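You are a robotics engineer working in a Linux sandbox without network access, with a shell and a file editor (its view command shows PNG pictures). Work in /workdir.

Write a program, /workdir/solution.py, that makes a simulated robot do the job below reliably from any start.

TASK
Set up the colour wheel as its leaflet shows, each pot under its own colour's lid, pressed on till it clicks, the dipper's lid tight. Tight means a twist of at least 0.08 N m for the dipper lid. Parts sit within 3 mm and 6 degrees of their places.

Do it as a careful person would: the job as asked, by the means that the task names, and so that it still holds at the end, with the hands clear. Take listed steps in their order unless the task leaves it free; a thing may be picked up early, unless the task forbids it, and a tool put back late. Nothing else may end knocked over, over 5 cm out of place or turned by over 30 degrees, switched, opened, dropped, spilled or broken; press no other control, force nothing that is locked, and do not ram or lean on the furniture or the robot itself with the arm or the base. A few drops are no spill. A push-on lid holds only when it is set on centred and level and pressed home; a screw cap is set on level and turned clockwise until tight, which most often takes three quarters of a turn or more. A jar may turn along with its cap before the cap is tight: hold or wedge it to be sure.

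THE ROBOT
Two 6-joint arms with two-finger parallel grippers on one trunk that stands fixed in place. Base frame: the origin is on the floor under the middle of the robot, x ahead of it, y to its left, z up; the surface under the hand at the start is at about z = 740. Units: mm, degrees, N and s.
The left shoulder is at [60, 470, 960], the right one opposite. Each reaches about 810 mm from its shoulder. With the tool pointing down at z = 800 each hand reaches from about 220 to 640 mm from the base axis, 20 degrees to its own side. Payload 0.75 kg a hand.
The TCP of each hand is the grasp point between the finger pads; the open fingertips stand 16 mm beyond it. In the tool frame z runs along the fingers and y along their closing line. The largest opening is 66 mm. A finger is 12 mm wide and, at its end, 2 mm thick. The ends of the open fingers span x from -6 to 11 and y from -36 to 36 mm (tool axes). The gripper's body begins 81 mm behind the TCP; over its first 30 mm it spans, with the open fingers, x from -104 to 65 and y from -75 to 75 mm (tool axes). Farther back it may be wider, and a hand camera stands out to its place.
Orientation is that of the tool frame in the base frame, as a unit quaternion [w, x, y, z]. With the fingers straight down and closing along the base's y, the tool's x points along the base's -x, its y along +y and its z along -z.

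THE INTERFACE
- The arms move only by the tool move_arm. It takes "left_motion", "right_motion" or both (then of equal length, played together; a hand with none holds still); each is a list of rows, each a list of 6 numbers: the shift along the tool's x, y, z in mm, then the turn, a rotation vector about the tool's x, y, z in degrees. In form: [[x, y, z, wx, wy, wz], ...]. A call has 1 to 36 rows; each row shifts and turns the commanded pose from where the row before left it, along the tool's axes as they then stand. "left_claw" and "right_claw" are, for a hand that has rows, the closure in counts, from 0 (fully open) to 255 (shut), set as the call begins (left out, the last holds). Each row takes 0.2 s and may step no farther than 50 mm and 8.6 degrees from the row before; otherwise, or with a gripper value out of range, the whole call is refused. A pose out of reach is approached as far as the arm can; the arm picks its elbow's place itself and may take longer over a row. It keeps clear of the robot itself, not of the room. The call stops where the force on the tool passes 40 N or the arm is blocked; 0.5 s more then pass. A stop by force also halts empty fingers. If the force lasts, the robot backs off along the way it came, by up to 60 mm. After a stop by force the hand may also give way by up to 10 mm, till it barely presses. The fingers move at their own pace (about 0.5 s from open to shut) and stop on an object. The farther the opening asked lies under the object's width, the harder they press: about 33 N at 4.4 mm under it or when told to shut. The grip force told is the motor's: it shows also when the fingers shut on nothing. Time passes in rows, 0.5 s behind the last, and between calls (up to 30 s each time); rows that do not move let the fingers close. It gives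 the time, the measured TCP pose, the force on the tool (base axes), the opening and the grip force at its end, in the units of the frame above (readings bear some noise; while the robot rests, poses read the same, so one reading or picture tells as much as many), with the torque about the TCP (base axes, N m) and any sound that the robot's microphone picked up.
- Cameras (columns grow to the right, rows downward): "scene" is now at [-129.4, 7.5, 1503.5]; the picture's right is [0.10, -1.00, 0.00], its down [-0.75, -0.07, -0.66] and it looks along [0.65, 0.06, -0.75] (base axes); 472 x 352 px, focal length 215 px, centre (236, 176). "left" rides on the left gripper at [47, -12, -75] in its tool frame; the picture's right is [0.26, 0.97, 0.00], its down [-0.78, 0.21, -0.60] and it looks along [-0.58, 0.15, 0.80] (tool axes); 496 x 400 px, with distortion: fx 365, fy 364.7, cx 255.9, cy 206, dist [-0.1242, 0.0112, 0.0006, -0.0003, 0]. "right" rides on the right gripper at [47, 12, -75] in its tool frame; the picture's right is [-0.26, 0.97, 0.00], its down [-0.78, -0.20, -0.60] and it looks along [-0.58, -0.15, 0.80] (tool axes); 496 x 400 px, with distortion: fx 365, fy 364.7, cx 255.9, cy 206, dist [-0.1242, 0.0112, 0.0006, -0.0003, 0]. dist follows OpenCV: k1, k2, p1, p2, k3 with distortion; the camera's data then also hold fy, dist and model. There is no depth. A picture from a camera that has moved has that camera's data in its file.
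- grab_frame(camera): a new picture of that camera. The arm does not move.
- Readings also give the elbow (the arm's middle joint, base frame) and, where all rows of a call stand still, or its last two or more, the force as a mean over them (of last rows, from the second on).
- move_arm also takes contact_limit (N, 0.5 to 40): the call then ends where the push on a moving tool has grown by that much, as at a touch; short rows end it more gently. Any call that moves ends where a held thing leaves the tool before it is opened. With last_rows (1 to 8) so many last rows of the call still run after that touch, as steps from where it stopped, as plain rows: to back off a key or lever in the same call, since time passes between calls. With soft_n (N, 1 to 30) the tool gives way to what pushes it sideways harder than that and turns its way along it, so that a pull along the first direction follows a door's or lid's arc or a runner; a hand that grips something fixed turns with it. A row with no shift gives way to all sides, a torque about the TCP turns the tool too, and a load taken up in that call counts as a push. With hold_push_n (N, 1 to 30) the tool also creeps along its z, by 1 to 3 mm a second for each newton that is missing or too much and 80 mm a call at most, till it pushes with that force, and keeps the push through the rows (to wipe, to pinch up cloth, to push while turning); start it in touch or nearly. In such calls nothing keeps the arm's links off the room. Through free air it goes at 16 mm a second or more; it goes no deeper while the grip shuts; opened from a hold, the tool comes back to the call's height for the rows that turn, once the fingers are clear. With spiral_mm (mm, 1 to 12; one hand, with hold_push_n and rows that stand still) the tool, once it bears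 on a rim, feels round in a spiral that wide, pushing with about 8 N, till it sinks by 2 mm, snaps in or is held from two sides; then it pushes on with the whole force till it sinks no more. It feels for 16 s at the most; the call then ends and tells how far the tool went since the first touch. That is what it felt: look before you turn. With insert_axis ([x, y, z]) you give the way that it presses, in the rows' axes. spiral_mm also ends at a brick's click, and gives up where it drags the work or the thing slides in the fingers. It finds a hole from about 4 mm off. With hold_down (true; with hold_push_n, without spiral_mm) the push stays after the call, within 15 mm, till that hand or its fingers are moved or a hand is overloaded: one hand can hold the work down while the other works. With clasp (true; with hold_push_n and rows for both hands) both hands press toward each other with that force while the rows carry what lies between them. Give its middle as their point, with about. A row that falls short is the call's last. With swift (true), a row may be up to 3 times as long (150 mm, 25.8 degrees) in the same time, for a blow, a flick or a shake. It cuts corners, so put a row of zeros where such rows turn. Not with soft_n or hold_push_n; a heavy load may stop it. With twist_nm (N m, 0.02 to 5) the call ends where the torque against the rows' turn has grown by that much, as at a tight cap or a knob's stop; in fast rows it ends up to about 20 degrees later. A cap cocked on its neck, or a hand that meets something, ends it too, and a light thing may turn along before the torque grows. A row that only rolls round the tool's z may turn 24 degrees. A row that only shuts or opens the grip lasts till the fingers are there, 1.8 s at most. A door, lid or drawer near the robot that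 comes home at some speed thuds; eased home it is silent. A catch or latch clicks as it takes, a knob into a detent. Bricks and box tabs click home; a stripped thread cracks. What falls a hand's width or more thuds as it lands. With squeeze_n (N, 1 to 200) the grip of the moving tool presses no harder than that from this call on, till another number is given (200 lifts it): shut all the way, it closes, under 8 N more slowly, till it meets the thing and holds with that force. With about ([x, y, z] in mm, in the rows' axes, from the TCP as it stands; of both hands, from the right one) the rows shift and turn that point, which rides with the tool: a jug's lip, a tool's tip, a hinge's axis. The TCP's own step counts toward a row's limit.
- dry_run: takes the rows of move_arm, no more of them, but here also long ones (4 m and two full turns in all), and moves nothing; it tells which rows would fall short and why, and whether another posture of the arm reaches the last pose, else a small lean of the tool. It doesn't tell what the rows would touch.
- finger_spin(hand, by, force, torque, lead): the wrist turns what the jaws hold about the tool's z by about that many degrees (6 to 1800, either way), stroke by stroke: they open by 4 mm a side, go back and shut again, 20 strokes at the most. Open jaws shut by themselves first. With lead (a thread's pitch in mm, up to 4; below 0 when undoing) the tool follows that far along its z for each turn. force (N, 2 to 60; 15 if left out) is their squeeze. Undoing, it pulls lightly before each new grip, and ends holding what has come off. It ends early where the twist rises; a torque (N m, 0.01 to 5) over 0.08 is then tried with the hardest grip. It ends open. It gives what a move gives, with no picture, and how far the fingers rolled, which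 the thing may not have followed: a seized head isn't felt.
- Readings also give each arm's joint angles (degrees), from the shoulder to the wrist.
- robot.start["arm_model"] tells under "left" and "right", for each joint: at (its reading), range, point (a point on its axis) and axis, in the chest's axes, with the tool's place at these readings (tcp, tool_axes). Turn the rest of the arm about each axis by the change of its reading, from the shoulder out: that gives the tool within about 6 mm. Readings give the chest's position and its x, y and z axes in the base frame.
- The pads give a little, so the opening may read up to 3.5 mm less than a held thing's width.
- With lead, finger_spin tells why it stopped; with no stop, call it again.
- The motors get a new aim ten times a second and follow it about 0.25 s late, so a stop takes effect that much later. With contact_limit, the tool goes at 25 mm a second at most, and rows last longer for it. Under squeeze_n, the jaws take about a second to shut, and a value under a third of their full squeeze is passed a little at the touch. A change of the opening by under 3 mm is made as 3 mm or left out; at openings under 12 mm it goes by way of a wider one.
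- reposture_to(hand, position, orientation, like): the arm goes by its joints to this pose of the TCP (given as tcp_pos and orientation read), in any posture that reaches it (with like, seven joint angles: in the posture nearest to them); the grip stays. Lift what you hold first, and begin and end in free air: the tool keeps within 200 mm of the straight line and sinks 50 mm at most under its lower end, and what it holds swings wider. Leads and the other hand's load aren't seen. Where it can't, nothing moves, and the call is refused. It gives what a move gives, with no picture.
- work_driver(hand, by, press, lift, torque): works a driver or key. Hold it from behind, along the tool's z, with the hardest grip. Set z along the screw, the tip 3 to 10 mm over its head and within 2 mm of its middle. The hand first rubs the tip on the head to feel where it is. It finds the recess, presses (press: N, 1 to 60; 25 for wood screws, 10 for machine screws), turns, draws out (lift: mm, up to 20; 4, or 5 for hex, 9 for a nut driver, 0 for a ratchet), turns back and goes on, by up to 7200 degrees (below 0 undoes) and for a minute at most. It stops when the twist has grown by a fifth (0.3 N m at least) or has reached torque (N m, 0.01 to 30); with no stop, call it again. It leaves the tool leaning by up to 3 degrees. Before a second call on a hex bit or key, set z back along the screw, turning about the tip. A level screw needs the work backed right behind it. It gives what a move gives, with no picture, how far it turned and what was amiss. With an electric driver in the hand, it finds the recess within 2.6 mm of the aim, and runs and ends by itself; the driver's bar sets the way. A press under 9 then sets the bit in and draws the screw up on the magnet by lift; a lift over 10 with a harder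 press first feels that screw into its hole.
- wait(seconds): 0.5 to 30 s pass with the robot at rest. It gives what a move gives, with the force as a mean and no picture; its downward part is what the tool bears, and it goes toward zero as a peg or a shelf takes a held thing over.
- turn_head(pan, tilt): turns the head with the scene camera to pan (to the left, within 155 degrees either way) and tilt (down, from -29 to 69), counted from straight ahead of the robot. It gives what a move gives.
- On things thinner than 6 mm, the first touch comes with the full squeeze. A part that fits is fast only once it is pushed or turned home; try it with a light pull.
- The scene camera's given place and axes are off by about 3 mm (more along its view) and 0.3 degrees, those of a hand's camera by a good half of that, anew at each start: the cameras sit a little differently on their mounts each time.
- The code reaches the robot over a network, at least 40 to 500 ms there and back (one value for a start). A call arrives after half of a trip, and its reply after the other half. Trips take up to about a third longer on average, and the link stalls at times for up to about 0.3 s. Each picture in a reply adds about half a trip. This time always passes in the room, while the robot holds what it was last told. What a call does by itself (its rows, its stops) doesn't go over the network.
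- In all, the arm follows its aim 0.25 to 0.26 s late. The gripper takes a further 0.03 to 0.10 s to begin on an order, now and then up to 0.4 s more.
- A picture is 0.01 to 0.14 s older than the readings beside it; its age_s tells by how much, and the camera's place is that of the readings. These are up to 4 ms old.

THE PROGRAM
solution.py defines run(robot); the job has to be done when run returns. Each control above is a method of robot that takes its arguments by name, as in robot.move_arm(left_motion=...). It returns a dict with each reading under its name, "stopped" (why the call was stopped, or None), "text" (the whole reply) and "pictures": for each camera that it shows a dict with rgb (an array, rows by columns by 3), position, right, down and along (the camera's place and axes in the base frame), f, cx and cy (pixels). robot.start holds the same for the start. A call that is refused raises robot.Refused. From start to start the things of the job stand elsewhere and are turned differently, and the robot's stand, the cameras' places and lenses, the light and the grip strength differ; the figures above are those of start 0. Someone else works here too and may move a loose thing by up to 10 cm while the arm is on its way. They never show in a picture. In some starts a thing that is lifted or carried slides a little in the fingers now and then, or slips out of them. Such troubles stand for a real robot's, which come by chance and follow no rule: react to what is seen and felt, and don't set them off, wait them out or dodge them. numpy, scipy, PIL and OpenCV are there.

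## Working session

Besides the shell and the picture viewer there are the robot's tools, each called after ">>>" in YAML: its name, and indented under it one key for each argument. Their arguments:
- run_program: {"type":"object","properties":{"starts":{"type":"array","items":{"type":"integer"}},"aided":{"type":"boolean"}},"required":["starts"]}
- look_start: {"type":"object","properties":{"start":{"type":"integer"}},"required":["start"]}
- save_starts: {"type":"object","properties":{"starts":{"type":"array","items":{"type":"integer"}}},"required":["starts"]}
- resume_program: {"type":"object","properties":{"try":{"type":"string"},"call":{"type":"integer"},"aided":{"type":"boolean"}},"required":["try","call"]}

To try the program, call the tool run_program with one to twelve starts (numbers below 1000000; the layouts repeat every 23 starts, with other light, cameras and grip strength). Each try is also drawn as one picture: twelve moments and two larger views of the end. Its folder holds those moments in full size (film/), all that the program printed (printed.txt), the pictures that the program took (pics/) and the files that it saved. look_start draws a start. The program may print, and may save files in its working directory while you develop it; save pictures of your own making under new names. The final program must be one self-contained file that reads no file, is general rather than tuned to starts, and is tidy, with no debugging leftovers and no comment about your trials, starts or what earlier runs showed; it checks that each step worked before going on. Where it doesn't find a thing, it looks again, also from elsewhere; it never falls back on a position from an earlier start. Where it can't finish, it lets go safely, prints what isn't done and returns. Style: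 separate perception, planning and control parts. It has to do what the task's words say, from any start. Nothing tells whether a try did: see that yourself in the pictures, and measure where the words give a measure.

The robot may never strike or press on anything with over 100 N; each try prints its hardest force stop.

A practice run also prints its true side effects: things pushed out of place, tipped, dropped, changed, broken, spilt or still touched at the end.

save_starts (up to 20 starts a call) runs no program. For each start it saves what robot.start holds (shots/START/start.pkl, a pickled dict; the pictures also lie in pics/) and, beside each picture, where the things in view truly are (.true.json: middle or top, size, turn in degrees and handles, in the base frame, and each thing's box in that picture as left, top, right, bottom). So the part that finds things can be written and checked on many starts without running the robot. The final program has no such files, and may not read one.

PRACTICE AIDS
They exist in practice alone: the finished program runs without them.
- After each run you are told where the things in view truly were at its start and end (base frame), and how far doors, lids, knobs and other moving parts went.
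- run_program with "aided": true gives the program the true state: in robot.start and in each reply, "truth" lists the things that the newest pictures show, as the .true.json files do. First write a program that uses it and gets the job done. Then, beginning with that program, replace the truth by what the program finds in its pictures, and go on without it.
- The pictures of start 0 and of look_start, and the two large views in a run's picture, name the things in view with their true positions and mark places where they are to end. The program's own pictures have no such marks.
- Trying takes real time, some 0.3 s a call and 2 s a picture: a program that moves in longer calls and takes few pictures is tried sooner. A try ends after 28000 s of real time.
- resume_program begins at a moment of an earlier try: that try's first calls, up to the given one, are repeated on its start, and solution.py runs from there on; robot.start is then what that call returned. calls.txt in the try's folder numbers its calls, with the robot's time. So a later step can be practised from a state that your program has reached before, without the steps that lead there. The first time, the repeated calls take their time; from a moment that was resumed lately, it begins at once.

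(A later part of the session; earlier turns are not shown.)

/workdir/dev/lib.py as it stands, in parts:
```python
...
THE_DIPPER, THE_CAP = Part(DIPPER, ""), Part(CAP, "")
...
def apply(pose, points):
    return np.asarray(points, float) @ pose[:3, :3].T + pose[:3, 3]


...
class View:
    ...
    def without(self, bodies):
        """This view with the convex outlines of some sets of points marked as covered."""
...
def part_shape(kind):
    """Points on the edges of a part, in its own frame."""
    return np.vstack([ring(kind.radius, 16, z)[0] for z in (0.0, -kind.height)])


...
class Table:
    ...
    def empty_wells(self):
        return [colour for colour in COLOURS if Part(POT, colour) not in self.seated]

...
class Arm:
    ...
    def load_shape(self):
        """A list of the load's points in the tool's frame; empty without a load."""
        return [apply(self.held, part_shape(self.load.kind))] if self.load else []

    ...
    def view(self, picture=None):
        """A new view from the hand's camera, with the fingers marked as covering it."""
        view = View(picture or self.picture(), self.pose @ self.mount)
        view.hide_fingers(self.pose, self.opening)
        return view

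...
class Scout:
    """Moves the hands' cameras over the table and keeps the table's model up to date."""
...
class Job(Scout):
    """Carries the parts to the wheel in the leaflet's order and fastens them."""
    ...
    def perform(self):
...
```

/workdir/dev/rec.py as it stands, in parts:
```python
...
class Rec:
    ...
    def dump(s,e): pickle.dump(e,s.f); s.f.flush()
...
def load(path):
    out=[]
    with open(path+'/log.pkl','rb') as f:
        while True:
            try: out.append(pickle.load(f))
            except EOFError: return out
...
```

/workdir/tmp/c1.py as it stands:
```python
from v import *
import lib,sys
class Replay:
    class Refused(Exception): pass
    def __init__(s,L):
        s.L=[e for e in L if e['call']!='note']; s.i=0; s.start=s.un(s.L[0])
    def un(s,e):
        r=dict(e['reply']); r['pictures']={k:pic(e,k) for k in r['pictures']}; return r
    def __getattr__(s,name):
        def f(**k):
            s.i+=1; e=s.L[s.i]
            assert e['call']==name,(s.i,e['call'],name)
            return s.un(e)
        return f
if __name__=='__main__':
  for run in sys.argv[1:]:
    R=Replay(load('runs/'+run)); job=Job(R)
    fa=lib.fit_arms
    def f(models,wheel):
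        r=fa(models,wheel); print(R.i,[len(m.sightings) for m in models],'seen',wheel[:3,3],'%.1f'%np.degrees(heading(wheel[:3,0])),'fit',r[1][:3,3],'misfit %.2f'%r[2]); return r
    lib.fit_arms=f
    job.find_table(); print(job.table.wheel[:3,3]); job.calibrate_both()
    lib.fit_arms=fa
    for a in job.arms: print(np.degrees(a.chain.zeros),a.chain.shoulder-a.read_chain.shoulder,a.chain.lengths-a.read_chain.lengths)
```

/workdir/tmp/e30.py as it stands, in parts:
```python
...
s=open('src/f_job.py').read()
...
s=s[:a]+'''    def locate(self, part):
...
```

```bash
cd /workdir && cat src/d_plan.py
```

```text
# ======================================================================================
# Planning: what stands where, and where the hand fits
# ======================================================================================

SAFE_Z = 824.0
STANDOFF = 50.0
HOVER = 43.0


@lru_cache(maxsize=None)
def hand_shape(opening):
    """Points over the hand in the tool frame, and the margin that each should keep."""
    z = np.array([16.5, 12, 6, 0, -8, -16, -26, -36, -48, -60, -70, -81.0])
    rear, front, thick = -1.7 + 0.36 * (z - 16.5), 8.2 - 0.2 * (z - 16.5), 2.4 - 0.43 * (z - 16.5)
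    corners = [(rear, 0 * z), (front, 0 * z), (rear, thick), ((rear + front) / 2, thick), (front, thick)]
    fingers = [np.c_[x, side * (opening / 2 + out), z] for x, out in corners for side in (-1, 1)]
    x, y = (a.ravel() for a in np.meshgrid(np.linspace(-104, 65, 12), np.linspace(-75, 75, 11)))
    rim = (np.abs(y) == 75) | (x == -104) | (x == 65)
    body = [np.c_[x, y, np.full(len(x), -81.0)], np.c_[x, y, np.full(len(x), -111.0)][rim]]
    camera = [[x, y, -69.0] for x in (52.0, 66.0) for y in (-22.0, -8.0, 8.0, 22.0)]
    wrist = [ring(45.0, 8, z)[0] for z in (-160.0, -220.0)]
    points = np.vstack(fingers + body + [camera] + wrist)
    return points, 0.03 * (TIP[2] - points[:, 2])


def part_shape(kind):
    """Points on the edges of a part, in its own frame."""
    return np.vstack([ring(kind.radius, 16, z)[0] for z in (0.0, -kind.height)])


def seat_of(part):
    """Pose of a part that sits in its place, in the wheel's frame; lids are just laid on."""
    if part.colour:
        height = POT.height + (LID_LAID if part.kind is LID else 0.0)
        return upright(WELL_RING * well_direction(part.colour) + (height - WELL_DEPTH) * UP)
    height = DIPPER.height + (CAP_LAID if part.kind is CAP else 0.0)
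    return frame(turn_z(np.pi / 6), (height - WELL_DEPTH) * UP)


def sits(pose, seat):
    """Whether a part in that pose sits well in a seat."""
    off = pose[:3, 3] - seat[:3, 3]
    return np.hypot(*off[:2]) < 2.8 and abs(off[2]) < 2.8 and tilt_of(pose) < rad(5)


def base_of(part):
    """The part that a lid closes; None for other parts."""
    return {LID: Part(POT, part.colour), CAP: THE_DIPPER}.get(part.kind)


class Table:
    """The mat, the wheel, the loose parts and the parts that sit in the wheel."""

    def __init__(self, mat, wheel):
        self.mat, self.wheel = mat, wheel
        self.loose = {}
        self.seated = {}

    def poses(self):
        return {**self.loose, **{part: self.wheel @ seat for part, seat in self.seated.items()}}

    def seat(self, part):
        """Where a part is to be laid; a lid goes where the part that it closes really sits."""
        seat = seat_of(part)
        if base_of(part) in self.seated:
            seat[:2, 3] = self.seated[base_of(part)][:2, 3]
        return self.wheel @ seat

    def is_another(self, part, pose):
        """Whether what was taken for a part in that pose is only the top of another part."""
        offsets = [apply(inverse(known), pose[:3, 3]) for other, known in self.poses().items() if other != part]
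        return any(np.hypot(*off[:2]) < 6 and -8 < off[2] < 1.5 for off in offsets)

    def sinks(self, kind, pose):
        """Whether a part in that pose would reach deeper than what lies under it allows."""
        points = apply(pose, part_shape(kind))
        return (points[:, 2] < self.floor(points, -4.0) - WELL_DEPTH * (self.off_wheel(points) < 0) - 4).any()

    def empty_wells(self):
        return [colour for colour in COLOURS if Part(POT, colour) not in self.seated]

    def on_mat(self, points):
        """Points in the mat's frame."""
        return apply(inverse(self.mat), points)

    def off_mat(self, points):
        """How far outside the mat's edge the points lie; negative over it."""
        return (np.abs(self.on_mat(points)[..., :2]) - MAT_HALF).max(-1)

    def off_wheel(self, points):
        return np.linalg.norm(points[..., :2] - self.wheel[:2, 3], axis=-1) - WHEEL_RADIUS

    def holds(self, points):
        """Whether the points lie over the part of the table that can be worked on."""
        local = self.on_mat(points)
        return (points[..., 0] > STAND_FRONT) & (local[..., 0] < MAT_HALF[0] + 10) & (np.abs(local[..., 1]) < 560)

    def floor(self, points, margin=0.0):
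        """Height of what lies under the points, or within a margin of them."""
        return np.where(self.off_wheel(points) < margin, WHEEL_Z,
                        np.where(self.off_mat(points) < margin, MAT_Z, TABLE_Z))

    def settled(self, kind, pose):
        """A part's pose, set squarely on what lies under it if it nearly stands or lies so."""
        tilt = tilt_of(pose) - wrap(tilt_of(pose), np.pi / 2)
        rotation, middle = turn_z(heading(pose[:3, 2])) @ turn_y(tilt), middle_of(kind, pose)
        square = frame(rotation, middle + kind.height / 2 * rotation[:, 2])
        gap = apply(square, part_shape(kind))[:, 2].min() - self.floor(middle)
        if abs(tilt - tilt_of(pose)) < rad(5 if self.off_wheel(middle) < 0 else 10) and abs(gap) < 2.8:
            return shifted(square, -gap * UP)
        return stance(pose[:3, 3], pose[:3, 2])

    def skyline(self, points):
        """Height of the highest thing near each point.  Loose parts get the wider berth."""
        heights = np.where(points[:, 0] < STAND_FRONT + 12, STAND_TOP, np.maximum(self.floor(points, 12.0), MAT_Z))
        for part, pose in self.poses().items():
            distances = np.linalg.norm((points - middle_of(part.kind, pose))[:, :2], axis=1)
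            near = distances < part.kind.radius + (28 if part in self.loose else 12)
            heights = np.maximum(heights, near * apply(pose, part_shape(part.kind))[:, 2].max())
        return heights

    def room(self, points, margins=0.0, without=()):
        """Least distance from the points to a part, the robot's stand or the leaflet, which leans
        back behind the mat; negative if they dig into what lies under them."""
        if (points[:, 2] + 2 - 2 * margins < self.floor(points)).any():
            return -1.0
        leaflet = MAT_HALF[0] + 15 + 0.3 * (points[:, 2] - TABLE_Z) - self.on_mat(points)[:, 0]
        stand = np.maximum(points[:, 0] - STAND_FRONT, points[:, 2] - STAND_TOP) - 2 * margins
        room = (np.minimum(leaflet, stand) - margins).min()
        middle = points.mean(0)
        for part, pose in self.poses().items():
            if part not in without and np.linalg.norm(pose[:2, 3] - middle[:2]) < 220:
                local = (points - pose[:3, 3]) @ pose[:3, :3]
                aside = np.hypot(local[:, 0], local[:, 1]) - part.kind.radius
                beyond = np.maximum(local[:, 2], -part.kind.height - local[:, 2])
                room = min(room, (np.hypot(np.maximum(aside, 0), np.maximum(beyond, 0)) - margins).min())
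        return room

    def free_spots(self, part):
        """Poses in which a part could stand with room round it, those between the arms first."""
        others = np.array([pose[:2, 3] for other, pose in self.poses().items() if other != part] or [[0, 0]])
        spots = []
        for x in -MAT_HALF[0] + np.array([-100.0, -50.0, 45.0, 100.0, 160.0]):
            for y in np.arange(-360.0, 361.0, 40.0):
                spot = apply(self.mat, [x, y, 0.0])
                spot[2] = self.floor(spot) + part.kind.height
                room = min(np.linalg.norm(others - spot[:2], axis=1).min() - 20, self.off_wheel(spot))
                if room > part.kind.radius + 20:
                    spots.append(upright(spot))
        return sorted(spots, key=lambda spot: abs(spot[1, 3]) + 2 * abs(spot[0, 3] - 330))


def lift_needed(arm, tool):
    """How far the tool has to rise till the hand and its load are higher than any part can be."""
    return max(0.0, SAFE_Z - apply(tool, arm.shape())[:, 2].min())


def swinging(arm, start, goal, most_turn, least_count):
    """The tool's rotations on its way from one pose to another.  They follow the joints, which keeps the
    wrist from stretching out."""
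    first, last = arm.chain.solve(start), arm.chain.solve(goal)
    count = int(max(least_count, np.abs(last - first)[3:].max() / most_turn)) + 2
    return [arm.chain.pose(angles)[:3, :3] for angles in np.linspace(first, last, count)]


def crossing(arm, goal):
    """Poses that lead straight from above the tool to above the goal, clear of all parts."""
    def raised(tool):
        return shifted(tool, lift_needed(arm, tool) * UP)

    start, goal = raised(arm.pose), raised(goal)
    rotations = swinging(arm, start, goal, 0.5, np.linalg.norm(goal[:3, 3] - start[:3, 3]) / 150)
    return [raised(frame(*pose)) for pose in zip(rotations, np.linspace(start[:3, 3], goal[:3, 3], len(rotations)))]


def skirting(start, gate, goal, radius):
    """A level way that leads round a circle about the origin to a gate and from there straight to the
    goal: a cost, which is highest inside the circle, the way's corners, and how far along it they lie."""
    band = np.linspace(start, gate, 16)
    for _ in range(100):
        band[1:-1] = (band[:-2] + band[2:]) / 2
        band = unit(band) * np.maximum(np.linalg.norm(band, axis=1, keepdims=True), radius)
    corners = np.vstack([start, band, goal])
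    lengths = np.r_[0.0, np.linalg.norm(np.diff(corners, axis=0), axis=1).cumsum()]
    return lengths[-1] + 4 * (lengths[-1] - lengths[-2]), corners, lengths


def carrying(arm, table, goal):
    """A crossing with a load.  It keeps low and, as far as the arm reaches, beside the wheel, so that a
    part that slips has a short fall onto flat ground, where it is just clear of the fingers."""
    gap = arm.load.kind.depth + arm.load.kind.inset + 3
    centre, level = table.wheel[:2, 3], min(arm.pose[2, 3], goal[2, 3])
    start, end = arm.pose[:2, 3] - centre, goal[:2, 3] - centre
    radius = min(WHEEL_RADIUS + arm.load.kind.radius + 20, np.linalg.norm([start, end], axis=1).max())
    ways = [skirting(start, gate, end, radius) for gate in (end, start, *ring(radius, 16)[0][:, :2])]
    for _, corners, lengths in sorted(ways, key=lambda way: way[0]):
        rotations = swinging(arm, arm.pose, goal, 0.15, lengths[-1] / 25)
        stations = np.linspace(0, lengths[-1], len(rotations))
        xs, ys = (np.interp(stations, lengths, values) for values in (centre + corners).T)
        tools = [frame(rotation, [x, y, level]) for rotation, x, y in zip(rotations, xs, ys)]
        shapes = [apply(tool, arm.shape()) for tool in tools]
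        lifts = np.array([(table.skyline(points) + gap - points[:, 2]).max() for points in shapes])
        tools = [shifted(tool, max(0.0, lift) * UP) for tool, lift in zip(tools, maximum_filter1d(lifts, 3))]
        if all(map(arm.reaches, tools)):
            return tools
    return crossing(arm, goal)


def parking(arm):
    return frame(attitude(0.0, 0.0), arm.chain.shoulder + [230.0, 0.0, -10.0])


def survey_spots(table, sweep):
    """Points to look at, row by row; each of three sweeps covers the gaps of those before it."""
    xs, ys = (((-225, -75, 75), range(340, -341, -170)), ((-225, -75, 75), range(-425, 426, 170)),
              ((-290, -150, 0), range(480, -481, -120)))[sweep]
    return [apply(table.mat, [x, y, 8.0]) for row, y in enumerate(ys) for x in xs[::-1 if row % 2 else 1]]


def viewpoint(arm, table, target, distance, yaw=0.0, pitch=0.0, roll=0.0, high=0.15):
    """A tool pose, clear of everything, from which the hand's camera sees the target `high` of
    its focal length above the picture's middle.  None if the arm has no such pose."""
    spot = apply(arm.mount, distance * unit(np.array([0.0, -high, 1.0])))
    points, margins = hand_shape(FULL_OPENING)
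    for extra in rad(np.arange(0, 75, 3)):
        rotation = attitude(heading(target - arm.chain.shoulder) + yaw, pitch + extra) @ turn_z(roll)
        tool = frame(rotation, target - rotation @ spot)
        tool = shifted(tool, lift_needed(arm, tool) * UP)
        if arm.reaches(tool, rad(22)) and table.room(apply(tool, points), margins) > 10:
            return tool
    return None


# ======================================================================================
# Planning: grasps and ways to the wheel
# ======================================================================================

SPINS = rad(np.arange(0, 360, 10))
# How far the fingers lean in a grasp and, at the end of the reach, how far short of a part's middle they pinch.
LEANS = rad([-46, -38, -25, -12, 0, 8, 16, 22, 27, 31, 35, 40, 45, 50, 55, 55, 55, 57])
SHORTFALLS = np.r_[np.zeros(len(LEANS) - 3), 4.0, 8.0, 10.0]
SEATING_LEANS = np.flatnonzero((LEANS > rad(-15)) & (LEANS < rad(42)))
SEATING_COSTS = (np.maximum(0.0, LEANS[:, None] - rad(22)) / rad(6)) ** 2
RESTING_COST = 4.0
MOST_DROP = 6.0
STROKE = rad(90)
WELL_SLACK = WELL_RADIUS - 6.0

Move = namedtuple("Move", "cost arm grasp goal")
NO_MOVE = Move(np.inf, None, None, None)
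Drag = namedtuple("Drag", "cost arm tool shift blockers")


def grasp_on(kind, spin, lean, shortfall=0.0):
    """Pose of the tool in a part's frame."""
    rotation, pinch = attitude(spin, lean), -kind.depth * UP - shortfall * direction(spin)
    return frame(rotation, pinch - rotation @ (TIP + [4 * np.sin(lean), 0.0, -kind.inset]))


def strain(arm, tool):
    """How awkward a pose is for the arm's joints; inf if it is out of reach."""
    if not arm.reaches(tool):
        return np.inf
    _, lean, bend, twist, wrist, roll = np.degrees(arm.chain.solve(tool))
    pitch = np.degrees(np.arccos(min(1.0, -tool[2, 2])))
    return ((max(0.0, lean - 76) / 2) ** 2 + (max(0.0, 45 - bend) / 16) ** 2 + (max(0.0, 30 - wrist) / 10) ** 2
            + (max(0.0, pitch - 15) / 18) ** 2 + (twist / 60) ** 2 + (roll / 120) ** 2)


def room_round(table, part, tool):
    """The room that the open hand has round a part, in this pose and on its way in."""
    points, margins = hand_shape(part.kind.opening)
    points = np.vstack([apply(backed(tool, distance), points) for distance in (0.0, 15.0)])
    return table.room(points, np.r_[margins, margins], (part, base_of(part)))


def effort(arm, table, part, tool):
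    """How awkward it is to have the open hand round a part in this pose; inf if it can't be."""
    cost = strain(arm, tool)
    if not np.isfinite(cost) or not arm.reaches(backed(tool, STANDOFF)):
        return np.inf
    room = room_round(table, part, tool)
    return cost + (max(0.0, 8 - room) / 2.5) ** 2 if room > 1.0 else np.inf


def spin_costs(table, pose):
    """What each spin of a grasp costs.  Near the table the jaws should close level, which leaves
    only two good spins for a part that leans or lies there."""
    level = rad(15 if table.off_wheel(pose[:3, 3]) > 0 else 60) < tilt_of(pose) < rad(165)
    return 10.0 * level * (np.abs(np.sin(SPINS)) > 0.01)


def efforts(arm, table, part, pose, leans):
    """The effort of the better grasps on a part that stands so, by lean and spin."""
    costs, extras = np.full((len(LEANS), len(SPINS)), np.inf), spin_costs(table, pose)
    for i in leans:
        tools = [pose @ grasp_on(part.kind, spin, LEANS[i], SHORTFALLS[i]) for spin in SPINS]
        for least, j in sorted((strain(arm, tool) + extras[j], j) for j, tool in enumerate(tools)):
            if least < costs[i].min() + (3.0 if part.kind is DIPPER else 0.0):
                costs[i, j] = effort(arm, table, part, tools[j]) + extras[j]
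    return costs + SHORTFALLS[:, None] / 2


def best_move(arm, part, taking, giving, goal):
    """Pairs the efforts of taking a part and of giving it up.  A round part may be given up at
    any spin; the dipper's foot fits only every sixth of a turn."""
    period = len(SPINS) // 6 if part.kind is DIPPER else 1
    giving = giving.reshape(len(LEANS), -1, period).min(1)
    costs = taking + np.tile(giving, len(SPINS) // period) + (np.minimum(LEANS, 0)[:, None] / 0.6) ** 2
    i, j = np.unravel_index(costs.argmin(), costs.shape)
    return Move(costs[i, j], arm, grasp_on(part.kind, SPINS[j], LEANS[i], SHORTFALLS[i]), goal)


def usable(costs):
    return np.flatnonzero(np.isfinite(costs).any(1))


def cheapest(moves):
    return min([NO_MOVE, *moves], key=lambda move: move.cost)


def plan_move(arms, table, part, direct=True):
    """The next move of a loose part: to its seat (goal None) or, where no hand can well take it
    there, to a spot from which one can.  Its cost is that of the whole way; inf if there is none.
    A tipped dipper is stood up first, for only then does the turn of its foot show."""
    direct = direct and not (part is THE_DIPPER and tilt_of(table.loose[part]) > TIPPED)
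    seat = shifted(table.seat(part), (0.0 if base_of(part) else MOST_DROP) * UP)
    taking = {arm: efforts(arm, table, part, table.loose[part], range(len(LEANS))) for arm in arms}
    seating = {arm: efforts(arm, table, part, seat, SEATING_LEANS) + SEATING_COSTS for arm in arms}
    best = cheapest(best_move(arm, part, taking[arm], seating[arm], None) for arm in arms if direct)
    least = RESTING_COST + min(c.min() for c in taking.values()) + min(c.min() for c in seating.values())
    for count, spot in enumerate(table.free_spots(part) if np.isfinite(least) else ()):
        if best.cost < least + 1.0 + count / 4:
            break
        resting = {arm: efforts(arm, table, part, spot, np.union1d(usable(taking[arm]), usable(seating[arm])))
                   for arm in arms}
        first = cheapest(best_move(arm, part, taking[arm], resting[arm], spot) for arm in arms)
        second = cheapest(best_move(arm, part, resting[arm], seating[arm], None) for arm in arms)
        best = cheapest([best, first._replace(cost=first.cost + second.cost + RESTING_COST)])
    if lies(table.loose[part]) and min(c.min() for c in taking.values()) > 8.0:
        shift = plan_lying_move(arms, table, part)
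        return shift if np.isfinite(shift.cost) else best
    return best


def plan_lying_move(arms, table, part):
    """A move for a part that lies or stands on its head.  It is laid where a hand can slant onto its top to stand
    it up or, failing that, stood on its head where a hand can slant onto it to lay it down."""
    def easiest(arm, pose, grasp, most_extra=0.0):
        grasps = [frame(turn_z(spin), 0.0) @ grasp for spin in SPINS]
        return cheapest(Move(effort(arm, table, part, pose @ grasp) + extra, arm, grasp, pose)
                        for grasp, extra in zip(grasps, spin_costs(table, pose)) if extra <= most_extra)

    def handiest(poses, grasp, count):
        moves = [cheapest(easiest(arm, pose, grasp) for arm in arms) for pose in poses]
        return [move for move in sorted(moves, key=lambda move: move.cost)[:count] if move.arm]

    kind, spots, under = part.kind, table.free_spots(part), upside_down(part.kind)
    lying = [stance(spot[:3, 3] + (kind.radius - kind.height) * UP, -direction(yaw))
             for spot in spots for yaw in rad([-60, -30, 0, 30, 60])]
    next_moves = handiest(lying, grasp_on(kind, 0.0, rad(-38)), 12)
    next_moves += [move._replace(cost=move.cost + 30.0)
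                   for move in handiest([spot @ under for spot in spots[:20]], under @ grasp_on(kind, 0.0, rad(52)), 4)]
    grasps = [grasp_on(kind._replace(depth=depth), 0.0, lean) for lean in rad([-105, -90, -75, -60, 75, 90, 105])
              for depth in np.arange(kind.depth, 0.7 * kind.height, 6.5)]
    grasps += [under @ grasp_on(kind, 0.0, lean) for lean in rad([-40, 0, 20, 35, 45, 52])]
    takes = [(easiest(arm, table.loose[part], grasp, np.inf), grasp) for arm in arms for grasp in grasps]
    return cheapest(Move(take.cost + easiest(take.arm, later.goal, grasp).cost + later.cost,
                         take.arm, take.grasp, later.goal)
                    for take, grasp in takes if take.arm for later in next_moves)


def shut_in(arms, table, part):
    """Whether a part that can be taken now will be hard to take once those before it are seated."""
    def ease(state):
        return min(efforts(arm, state, part, table.loose[part], range(len(LEANS))).min() for arm in arms)

    later = Table(table.mat, table.wheel)
    later.seated = {other: seat_of(other) for other in STEPS[:STEPS.index(part)]}
    later.loose = {other: pose for other, pose in table.loose.items() if other not in later.seated}
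    return table.off_wheel(table.loose[part][:3, 3]) < 150 and ease(later) > ease(table) + 3.0


def blocker_of(arms, table, part):
    """A loose neighbour that keeps the hands from a part and can itself be moved; None if none."""
    def distance(other):
        return np.linalg.norm(table.loose[other][:3, 3] - table.loose[part][:3, 3])

    for other in sorted(table.loose, key=distance)[1:4]:
        cleared = copy.copy(table)
        cleared.loose = {key: pose for key, pose in table.loose.items() if key != other}
        if plan_move(arms, cleared, part).arm and plan_move(arms, table, other, direct=False).arm:
            return other
    return None


def plan_release(arm, table, goal, drops, most_turn=np.pi):
    """The tool's pose for letting go of the arm's load at one of `drops` above a goal, turned no
    farther than `most_turn` from how it is now; None if there is none."""
    part = arm.load
    spins = SPINS[::len(SPINS) // 6] if part.kind is DIPPER else SPINS
    if lies(goal) and not overturned(goal):
        spins = np.array([0.5, 1.5]) * np.pi - heading(arm.held[1, :3])
    options = [(drop / 3, shifted(goal, drop * UP) @ frame(turn_z(spin), 0.0) @ inverse(arm.held))
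               for drop in drops for spin in spins]
    costs = [extra + effort(arm, table, part, tool) if np.linalg.norm(step_between(arm.pose, tool)[3:]) <= most_turn
             else np.inf for extra, tool in options]
    return options[int(np.argmin(costs))][1] if np.isfinite(min(costs)) else None


def plan_riddance(arm, table):
    """The tool's pose in which its load, turned as it is, just touches a free spot; None if there is none."""
    lowest = apply(frame(arm.pose[:3, :3], 0.0), arm.shape())[:, 2].min()
    tools = [frame(arm.pose[:3, :3], np.r_[spot[:2, 3], table.floor(spot[:3, 3]) + 2 - lowest])
             for spot in table.free_spots(arm.load)]
    return next(filter(arm.reaches, tools), None)


def seats_in_reach(arms, wheel, most_lean):
    """Whether every well has a hand that can bring a pot over it with fingers that lean no farther."""
    def reached(top):
        return any(arm.reaches(shifted(grasp_on(POT, heading(top - arm.chain.shoulder), lean), top))
                   for arm in arms for lean in (0.0, most_lean / 2, most_lean))

    return all(reached((wheel @ seat_of(Part(POT, colour)))[:3, 3] + MOST_DROP * UP) for colour in COLOURS)


def plan_drag(arms, table):
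    """The shortest drag, by shut fingers in an empty well, that brings all wells within reach.
    It goes along the well's own direction, which leaves the wheel's turn as it is.  None if there is none."""
    points, margins = hand_shape(0.0)
    drags = []
    for colour in table.empty_wells():
        way = table.wheel[:3, :3] @ well_direction(colour)
        length = next((length for length in range(15, 121, 5)
                       if seats_in_reach(arms, shifted(table.wheel, length * way), rad(33))), None)
        if length is None or table.off_mat(table.wheel[:3, 3] + length * way) > -WHEEL_RADIUS:
            continue
        path = table.wheel[:2, 3] + np.linspace(0, length, 9)[:, None] * way[:2]
        blockers = [part for part, pose in table.loose.items()
                    if np.linalg.norm(path - pose[:2, 3], axis=1).min() < WHEEL_RADIUS + part.kind.radius + 8]
        well = table.wheel[:3, 3] + WELL_RING * way - 7 * UP
        for arm in arms:
            for lean in rad([0, 8, 16, 24]):
                rotation = attitude(heading(well - arm.chain.shoulder), lean)
                tool = frame(rotation, well - rotation @ TIP)
                if table.room(apply(shifted(tool, 8 * UP), points), margins) > 4:
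                    cost = strain(arm, tool) + length / 3 + 6 * len(blockers)
                    drags.append(Drag(cost, arm, tool, (length + WELL_SLACK) * way, blockers))
    return min((drag for drag in drags if np.isfinite(drag.cost)), key=lambda drag: drag.cost, default=None)


def hovering(tool):
    """A pose above a place of release, from which the camera sees past the load onto its seat."""
    return shifted(tool, HOVER * UP - tool[:3, :3] @ [17.0, 0.0, 40.0] * [1, 1, 0])


def plan_strokes(arms, table, cap):
    """The arm, and the tool's poses along a clockwise stroke, for screwing a cap that stands so."""
    strokes = []
    for arm in arms:
        spins = heading(cap[:3, 3] - arm.chain.shoulder) + np.linspace(STROKE / 2, -STROKE / 2, 19)
        for lean in LEANS[LEANS > 0]:
            tools = [upright(cap[:3, 3]) @ grasp_on(CAP, spin, lean) for spin in spins]
            strokes.append((max(effort(arm, table, THE_CAP, tool) for tool in tools[::6]), arm, tools))
    cost, arm, tools = min(strokes, key=lambda stroke: stroke[0])
    return (arm, tools) if np.isfinite(cost) else (None, None)
```

```bash
cd /workdir && cat src/c_parts.py
```

```text
# ======================================================================================
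# Perception: the parts
# ======================================================================================

HUES = np.array([53.0, 22.0, 1.0, 329.0, 270.0, 229.0, 183.0, 104.0])
SWINGS = rad([5, -5, 10, -10, 16, -16, 23, -23, 31, -31])

Sighting = namedtuple("Sighting", "part eye pose quality")


def facing(view, pose):
    """The camera as seen from a part: its direction across the part's axis, and the sine of its
    height above the part's top."""
    toward = unit(apply(inverse(pose), view.eye))
    return unit(toward * [1, 1, 0]), toward[2]


def silhouette(view, pose, radius, top, bottom, change):
    """The edges of a cylinder about a part's axis that stand against what lies behind it."""
    eye, outline = apply(inverse(pose), view.eye), Outline()
    points, outward = ring(radius, 60)
    for height, way in ((top, 1), (bottom, -1)):
        keep = (outward @ eye > radius) != (way * (eye[2] - height) > 0)
        outline.add(points[keep] + height * UP, np.cross(UP, outward[keep]), outward[keep] + way * UP, change)
    if np.hypot(*eye[:2]) > abs(eye[2]):
        for out in direction(heading(eye) + np.array([1, -1]) * np.arccos(radius / np.hypot(*eye[:2]))):
            outline.add(radius * out + np.arange(bottom + 2, top - 1, 2.0)[:, None] * UP, UP, out, change)
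    return outline


def pot_outline(view, pose):
    """The paint's edge in the top, which blur draws in from afar; for a pot that lies or is seen
    from low down, also the edges round its side."""
    if overturned(pose):
        return silhouette(view, pose, PAINT_RADIUS, -NECK_HEIGHT, -PAINT_DEPTH, ANY)
    near, rise = facing(view, pose)
    outline, lying = Outline(), tilt_of(pose) > rad(45)
    if rise > (0.3 if lying else 0.15):
        outline.add_circle(0.0, POT.face - 0.0025 * max(0.0, np.linalg.norm(pose[:3, 3] - view.eye) - 140), 48, WHITER)
    if lying or rise <= 0.15:
        side = np.cross(UP, near)
        angles = rad(np.linspace(-60, 60, 16))[:, None]
        arc = near * np.cos(angles) + side * np.sin(angles)
        outline.add(NECK_RADIUS * arc - NECK_HEIGHT * UP, np.cross(UP, arc), UP, WHITER)
        if rise < 0.6:
            outline.add(PAINT_RADIUS * arc - PAINT_DEPTH * UP, np.cross(UP, arc), -UP, WHITER)
            for out in (side, -side):
                outline.add(PAINT_RADIUS * out + near - np.linspace(9, 29, 14)[:, None] * UP, UP, out, WHITER)
    return outline


def lid_outline(view, pose):
    """The edge of the coloured top; for a lid that is tipped far, also those of its white body."""
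    _, rise = facing(view, pose)
    standing = tilt_of(pose) < rad(45) and rise > 0.15
    outline = Outline() if standing else silhouette(view, pose, LID.radius, 0.0, -LID.height, ANY)
    if rise < -0.3:
        outline.add_circle(-LID.height * UP, HOLLOW_RADIUS, 48, BRIGHTER)
    return outline.add_circle(0.0, LID.face, 48, WHITER) if rise > 0.15 else outline


def tipped_dipper_outline(view, pose):
    """The rim, the sides of the body and, if it lies, the edges of those flats of the foot that face the camera."""
    near, rise = facing(view, pose)
    outline = Outline().add_circle(0.0, RIM_RADII[1], 40, ANY, lambda outward: (outward @ near > 0) | (rise > 0.1))
    for out in (np.cross(UP, near), np.cross(near, UP)):
        outline.add(DIPPER.width / 2 * out + 2 * near - np.linspace(9, 32, 8)[:, None] * UP, UP, out, ANY)
    for normal in direction(np.arange(6 if lies(pose) else 0) * np.pi / 3):
        along, foot = np.cross(UP, normal), HEX_APOTHEM * normal - DIPPER.height * UP
        if normal @ unit(apply(inverse(pose), view.eye) - foot) > 0.1:
            for height in HEX_HEIGHTS:
                outline.add(foot + height * UP + np.linspace(-11, 11, 8)[:, None] * along, along, UP, ANY)
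            for end in HEX_APOTHEM * np.tan(np.pi / 6) * np.array([along, -along]):
                outline.add(foot + end + np.linspace(4, 13, 4)[:, None] * UP, UP, end, ANY)
    return outline


def dipper_outline(view, pose):
    """The edges of the rim and, from close by, of the shoulder under it."""
    if tilt_of(pose) > rad(27):
        return tipped_dipper_outline(view, pose)
    near, _ = facing(view, pose)
    distance = np.linalg.norm(pose[:3, 3] - view.eye)
    outline = Outline().add_circle(0.0, RIM_RADII[0], 60, ANY)
    outline.add_circle(0.0, RIM_RADII[1], 60, ANY, lambda outward: (outward @ near < 0.0) | (distance < 110))
    if distance < 160:
        outline.add_circle(-SHOULDER_DEPTH * UP, DIPPER.width / 2, 60, ANY, lambda outward: outward @ near > 0.3)
    return outline


def cap_outline(view, pose):
    return silhouette(view, pose, CAP.radius, 0.0, 0.5 - CAP.height, BRIGHTER)


OUTLINES = {POT: pot_outline, LID: lid_outline, DIPPER: dipper_outline, CAP: cap_outline}


def fit_part(view, kind, guess, reach, doubt=None):
    """Fits a part that is within `reach` mm of a guessed pose; without a doubt, a resting one."""
    scale = view.focal[0] / np.linalg.norm(guess[:3, 3] - view.eye)
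    spans = [round(reach * scale / 1.7 ** k) for k in range(6) if reach * scale / 1.7 ** k > 3] + [3, 2]
    slack = scale * (1.0 if kind.height > kind.radius and tilt_of(guess) > rad(45) else 0.35)
    doubt = resting_doubt(guess) if doubt is None else doubt
    return fit_outline([view], guess, OUTLINES[kind], spans, doubt, slack=max(1.0, slack))


def resting_doubt(pose):
    """How far from a guess a part may be that lies, leans or stands."""
    if lies(pose):
        return doubt_of(5, 0.5, 0.5, 15)
    return doubt_of(5, 3, 6, 0.01) if tilt_of(pose) > rad(4) else doubt_of(5, 0.5, 0.3, 0.01)


def ways_to_rest(view, table, kind, pixel):
    """The poses in which a part's top could show round a pixel: upright or, for a lid, leaning
    down from an edge."""
    ways = []
    for level in (WHEEL_Z, MAT_Z, TABLE_Z):
        top = view.on_level(pixel, level + kind.height)
        if table.floor(top, 4.0) >= level >= table.floor(top, kind.radius - 10):
            ways.append(upright(top))
    points, outward = ring(kind.radius + 4, 24)
    levels = table.floor(view.on_level(pixel, MAT_Z + kind.height / 2) + points)
    if kind.height < kind.radius and np.ptp(levels) > 0:
        downhill = unit((levels.mean() - levels) @ outward)
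        ways.append(stance(view.on_level(pixel, levels.min() + kind.height + kind.radius / 2.3), UP + 0.6 * downhill))
    return ways


def colours_at(view, pose, points):
    """The picture's colours at those points of a part that are in view."""
    points = apply(pose, points)
    return view.sample(view.project(points))[view.shows(points)]


def hsv_of(colour):
    return cv2.cvtColor(np.float32([[colour]]), cv2.COLOR_RGB2HSV)[0, 0]


def colour_index(hue):
    return np.abs(wrap(np.asarray(hue)[..., None] - HUES, 360)).argmin(-1)


def paint_and_white(view, kind, pose):
    """Colours seen on a pot's or lid's paint, and on its white rim."""
    near, rise = facing(view, pose)
    if rise > 0.5 or kind is LID:
        return colours_at(view, pose, ring(8.0, 16)[0]), colours_at(view, pose, ring(1.09 * kind.face, 24)[0])
    arc = np.array([turn_z(angle) @ near for angle in rad(np.arange(-40, 41, 10))])
    return (colours_at(view, pose, PAINT_RADIUS * arc - 18 * UP), colours_at(view, pose, NECK_RADIUS * arc - 3 * UP))


def colour_of(view, kind, pose):
    """The colour of a pot or lid in that pose; None unless paint lies beside white there."""
    paint, white = paint_and_white(view, kind, pose)
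    if min(len(paint), len(white)) < 4:
        return None
    paint, white = np.median(paint, 0), white[white.min(1).argsort()[-len(white) // 3]]
    (hue, saturation, _), tinge = hsv_of(paint), hsv_of(white)[1]
    if saturation > 0.14 and tinge < min(0.3, 0.6 * saturation) and white.min() > max(120, paint.min() + 30):
        return COLOURS[colour_index(hue)]
    return None


def kind_by_rim(view, pose, face):
    """Whether a coloured top of that radius has a lid's broad white rim or a pot's narrow one."""
    paint, *rim = (colours_at(view, pose, ring(share * face, 32)[0]).min(1) for share in (0.7, 1.06, 1.12, 1.18))
    white = np.percentile(np.concatenate(rim), 90)
    return POT if white - np.percentile(rim[-1], 35) > 0.26 * (white - np.median(paint)) else LID


def patches(view, masks, areas, level):
    """Middles, in pixels, of the compact patches in some masks whose area in mm² is in a range."""
    found = []
    for mask in masks:
        _, _, stats, middles = cv2.connectedComponentsWithStats(np.uint8(mask & (view.open > 0)), connectivity=4)
        compact = (stats[:, 4] > 80) & (stats[:, 4] > 0.45 * stats[:, 2] * stats[:, 3])
        for size, middle in zip(stats[1:, 4][compact[1:]], middles[1:][compact[1:]]):
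            sight = view.on_level(middle, level) - view.eye
            area = size * (sight @ view.pose[:3, 2] / view.focal[0]) ** 2
            if areas[0] < area < areas[1] and all(np.linalg.norm(middle - other) > 4 for other in found):
                found.append(middle)
    return found


def standing_at(view, table, pixel, height):
    """The point on a pixel's line of sight that is that high above what lies under it."""
    for level in (WHEEL_Z, MAT_Z, TABLE_Z):
        point = view.on_level(pixel, level + height)
        if table.floor(point) >= level:
            return point


def sight_standing(view, table, pixel):
    """Sightings of a pot or lid whose top shows round a pixel."""
    found = []
    for kind in (POT, LID):
        for guess in ways_to_rest(view, table, kind, pixel):
            fit = fit_part(view, kind, guess, 4.0)
            colour = colour_of(view, kind, fit.pose) if fit.in_view > 42 and fit.share > 0.65 else None
            if colour and kind_by_rim(view, fit.pose, kind.face) is kind:
                found.append(Sighting(Part(kind, colour), view.eye, fit.pose, fit.share))
    return found


def sight_lying(view, table, pixel):
    """Sightings of a lying pot whose side shows round a pixel."""
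    middle = standing_at(view, table, pixel, POT.radius)
    axes = direction(rad(np.arange(0, 360, 5)))
    around = view.sample(view.project(middle + 8 * UP + np.arange(12.0, 22.0)[:, None, None] * axes))
    whiteness = (2 * around.min(2) - around.max(2)).max(0)
    axis = axes[gaussian_filter1d(whiteness, 4, mode="wrap").argmax()]
    fit = fit_part(view, POT, stance(middle + 22 * axis, axis), 5.0)
    colour = colour_of(view, POT, fit.pose) if fit.matched > 36 and fit.share > 0.65 else None
    return [Sighting(Part(POT, colour), view.eye, fit.pose, 0.6 * fit.share)] if colour else []


def sight_painted(view, table):
    """The pots and lids in a view."""
    hue, saturation, value = cv2.split(cv2.cvtColor(cv2.GaussianBlur(view.image, (0, 0), 0.7), cv2.COLOR_RGB2HSV))
    index = np.where(value > 40, colour_index(np.arange(361))[hue.astype(int)], -1)
    masks = [(index == k) & (saturation > least) for least in (0.62, 0.48, 0.34, 0.22, 0.13) for k in range(len(HUES))]
    found = []
    for pixel in patches(view, masks, (200, 1300), WHEEL_Z):
        if table.holds(view.on_level(pixel, WHEEL_Z)):
            found += sight_standing(view, table, pixel) or sight_lying(view, table, pixel)
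    return found


def sight_cap(view, table):
    """Sightings of the black lid."""
    value = cv2.GaussianBlur(view.image, (0, 0), 1.0).max(2)
    found = []
    for pixel in patches(view, [value < most for most in (60, 80, 100, 120)], (1100, 3000), MAT_Z):
        middle = standing_at(view, table, pixel, CAP.height / 2)
        if table.holds(middle):
            fit = fit_part(view, CAP, upright(middle + CAP.height / 2 * UP), 6.0, doubt_of(5, 1, 5, 0.01))
            if fit.matched > 28 and fit.share > 0.6:
                found.append(Sighting(THE_CAP, view.eye, fit.pose, fit.matched / 56))
    return found


def search_rim(view, centre, reach):
    """The likeliest place for the dipper's rim near a centre and on its level: a round edge about
    a bright, colourless inside.  Gives its score, about 0.7 at best, and the place."""
    plan = Overhead(view, centre, reach + 32, 0.6)
    radius = np.linalg.norm(plan.offsets(30), axis=2)
    brighter = plan.contrast(np.log(plan.colours.min(2) + 10), radius < 17, abs(radius - 25) < 4, 0.7)
    tinge = plan.mean(1 - plan.colours.min(2) / (plan.colours.max(2) + 1), radius < 10)[0]
    likely = np.clip(0.8 + 4 * brighter, 0, 1) * np.clip(2.8 - 10 * tinge, 0, 1)
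    return plan.peak(plan.roundness(18.2, 20.6) * np.maximum(likely, 0.8 * (reach < 20)), reach)


def sight_dipper(view, table):
    score, middle = search_rim(view, view.on_level(view.centre, MAT_Z + DIPPER.height), 140)
    if score < 0.42 or not table.holds(middle):
        return []
    guess = upright(standing_at(view, table, view.project(middle), DIPPER.height))
    return [Sighting(THE_DIPPER, view.eye, fit_part(view, DIPPER, guess, 1.0).pose, score)]


def sight_parts(view, table):
    """Sightings of the parts that aren't seated yet."""
    view = view.without([apply(table.wheel @ seat, part_shape(part.kind)) for part, seat in table.seated.items()])
    found = sight_painted(view, table)
    found += [] if THE_CAP in table.seated else sight_cap(view, table)
    found += [] if THE_DIPPER in table.seated else sight_dipper(view, table)
    return [sighting for sighting in found if sighting.part not in table.seated]


def mistaken(sighting, poses):
    """Whether a sighting shows the top of another part, of the same colour, whose pose is known."""
    sight = unit(sighting.pose[:3, 3] - sighting.eye)
    return any(part != sighting.part and part.colour == sighting.part.colour
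               and np.linalg.norm(np.cross(sight, pose[:3, 3] - sighting.eye)) < 10 for part, pose in poses.items())


def agree(sightings):
    """The pose of each part on which most sightings agree."""
    def support(one):
        return one.quality / 2 + sum(other.quality for other in sightings if other.part == one.part
                                     and np.linalg.norm(other.pose[:3, 3] - one.pose[:3, 3]) < 8
                                     and angle_between(other.pose[:3, 2], one.pose[:3, 2]) < rad(15))

    poses = {}
    for sighting in sorted(sightings, key=support, reverse=True):
        if sighting.part not in poses and not mistaken(sighting, poses):
            poses[sighting.part] = sighting.pose
    return poses


def bears_colour(view, part, pose):
    """Whether a part's own colour shows where it would in that pose, as it is or in the light on its rim."""
    if not part.colour or (part.kind is LID and facing(view, pose)[1] < 0.15):
        return True
    paint, white = paint_and_white(view, part.kind, pose)
    hues = [hsv_of(paint.mean(0) / light)[0] for light in (1.0, white.max(0, initial=1.0))] if len(paint) else []
    return any(abs(wrap(hue - HUES[COLOURS.index(part.colour)], 360)) < 35 for hue in hues)


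def best_fit(view, part, guesses, doubt):
    """The pose of a part that is close to the first guess or else to another; None if it isn't."""
    fits = []
    for guess in guesses:
        fits.append(fit_part(view, part.kind, guess, 2.0 if part.kind is DIPPER else 4.0, doubt))
        if fits[0].share > 0.8 or fits[-1].share > 0.9:
            break
    fit = max(fits, key=lambda fit: fit.matched * (1.08 if fit is fits[0] else 1.0))
    if angle_between(fit.pose[:3, 2], guesses[0][:3, 2]) > rad(4):
        fit = fit_part(view, part.kind, fit.pose, 1.0, doubt)
    return fit.pose if fit.matched >= 18 and fit.share > 0.55 and bears_colour(view, part, fit.pose) else None


def recognise(view, part, guess, doubt=None):
    """The pose of a part that is expected within about 8 mm of a guess; None if it isn't there."""
    if part.kind is DIPPER and tilt_of(guess) < TIPPED:
        offsets = square_grid(8, 0.5).reshape(-1, 3)
        [likely] = likely_poses([view], DIPPER, [middle_of(DIPPER, guess)], [guess[:3, 2]], offsets)
        score, middle = search_rim(view, likely[:3, 3], 1.3)
        return fit_part(view, DIPPER, frame(guess[:3, :3], middle), 1.0, doubt).pose if score > 0.25 else None
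    return best_fit(view, part, [guess, *(shifted(guess, offset) for offset in ring(6.0, 6)[0])], doubt)


def recognise_held(view, part, tool, guess):
    """The pose of a part between the fingers.  They centre it, but it may have slid along them or
    swung about the line between the pads.  None if it isn't seen."""
    pinch = apply(tool, TIP - [0.0, 0.0, part.kind.inset + 2])
    forward = np.cross(tool[:3, 1], UP)
    guesses = [shifted(guess, ahead * forward - slide * UP) for ahead in (0, 3, -3, 6, -6) for slide in (0, 3, 6, 9)]
    guesses += [frame(turn(swing * tool[:3, 1]), pinch) @ shifted(guess, -pinch) for swing in SWINGS]
    axes = guess[:3, :3] @ turn_z(heading(guess[:3, :3].T @ tool[:3, 1]))
    spreads = np.r_[1.0, 3.0, 3.0, rad([1.0 if part.kind is DIPPER else 2.0, 0.8, 0.01])]
    return best_fit(view, part, guesses, np.kron(np.eye(2), axes) * spreads)


def orient_dipper(sights):
    """The heading of a flat of the dipper's foot, from (view, pose)s of the standing dipper."""
    spins = rad(np.arange(0, 60, 0.5))
    normals = direction(spins[:, None] + np.arange(6) * np.pi / 3)[:, :, None]
    edges = HEX_APOTHEM * normals + np.linspace(-12, 12, 12)[:, None] * np.cross(UP, normals)
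    scores = np.zeros(len(spins))
    for view, pose in sights:
        near = normals @ unit((view.eye - pose[:3, 3]) * [1, 1, 0]) > 0.1
        for height in HEX_HEIGHTS:
            points = pose[:3, 3] + edges + (height - DIPPER.height) * UP
            inside, outside = (view.sample(view.project(points + step * normals).reshape(len(spins), -1, 2)).mean(2)
                               for step in (-0.7, 0.7))
            drop = np.tanh(5 * np.log((inside + 10) / (outside + 10))).reshape(points.shape[:3])
            scores += (drop * near * view.shows(points.reshape(len(spins), -1, 3)).reshape(drop.shape)).sum((1, 2))
    return spins[gaussian_filter1d(scores, 3, mode="wrap").argmax()]
```

```bash
cd /workdir && cat > tmp/c5.py <<'E'
from c1 import *
import pickle,io,contextlib
for run in sys.argv[1:]:
    R=Replay(load('runs/'+run)); job=Job(R); out=[]
    up=Scout.update_wheel
    def f(self,arm,view,guess,spans=(6,3,2),least=12):
        t=self.table
        v=view.without([apply(guess @ seat, part_shape(part.kind)) for part, seat in t.seated.items()]+[apply(pose, part_shape(part.kind)) for part, pose in t.loose.items()]+[apply(arm.pose, p) for p in arm.load_shape()])
        v=copy.copy(v); v.image=cv2.imencode('.png',v.image.astype(np.uint8))[1]; v.open=cv2.imencode('.png',(v.open*255).astype(np.uint8))[1]
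        out.append(dict(n=R.i,caller=sys._getframe(1).f_code.co_name,view=v.__dict__,guess=guess,spans=spans,least=least,wells=t.empty_wells(),socket=THE_DIPPER not in t.seated,load=str(arm.load),bend=np.degrees(arm.angles[2])))
        return up(self,arm,view,guess,spans,least)
    Job.update_wheel=f
    try: job.perform()
    except Exception as e: print(run,'ended',R.i,repr(e)[:80])
    print(run,len(out),R.i,len(R.L),flush=True)
    pickle.dump(out,open('tmp/uw_%s.pkl'%run,'wb'))
E
(python3 tmp/c5.py 037_start126 037_start115 037_start120 037_start122 > tmp/o1.txt 2>&1 &  python3 tmp/c5.py 037_start116 037_start117 037_start128 037_start133 037_start137 > tmp/o2.txt 2>&1; wait); cat tmp/o1.txt tmp/o2.txt
```

```text
037_start126 91 1555 1560
037_start115 40 776 781
037_start120 45 820 825
037_start122 44 793 798
037_start116 43 798 803
037_start117 40 711 716
037_start128 44 903 908
037_start133 41 785 790
037_start137 47 852 857
```

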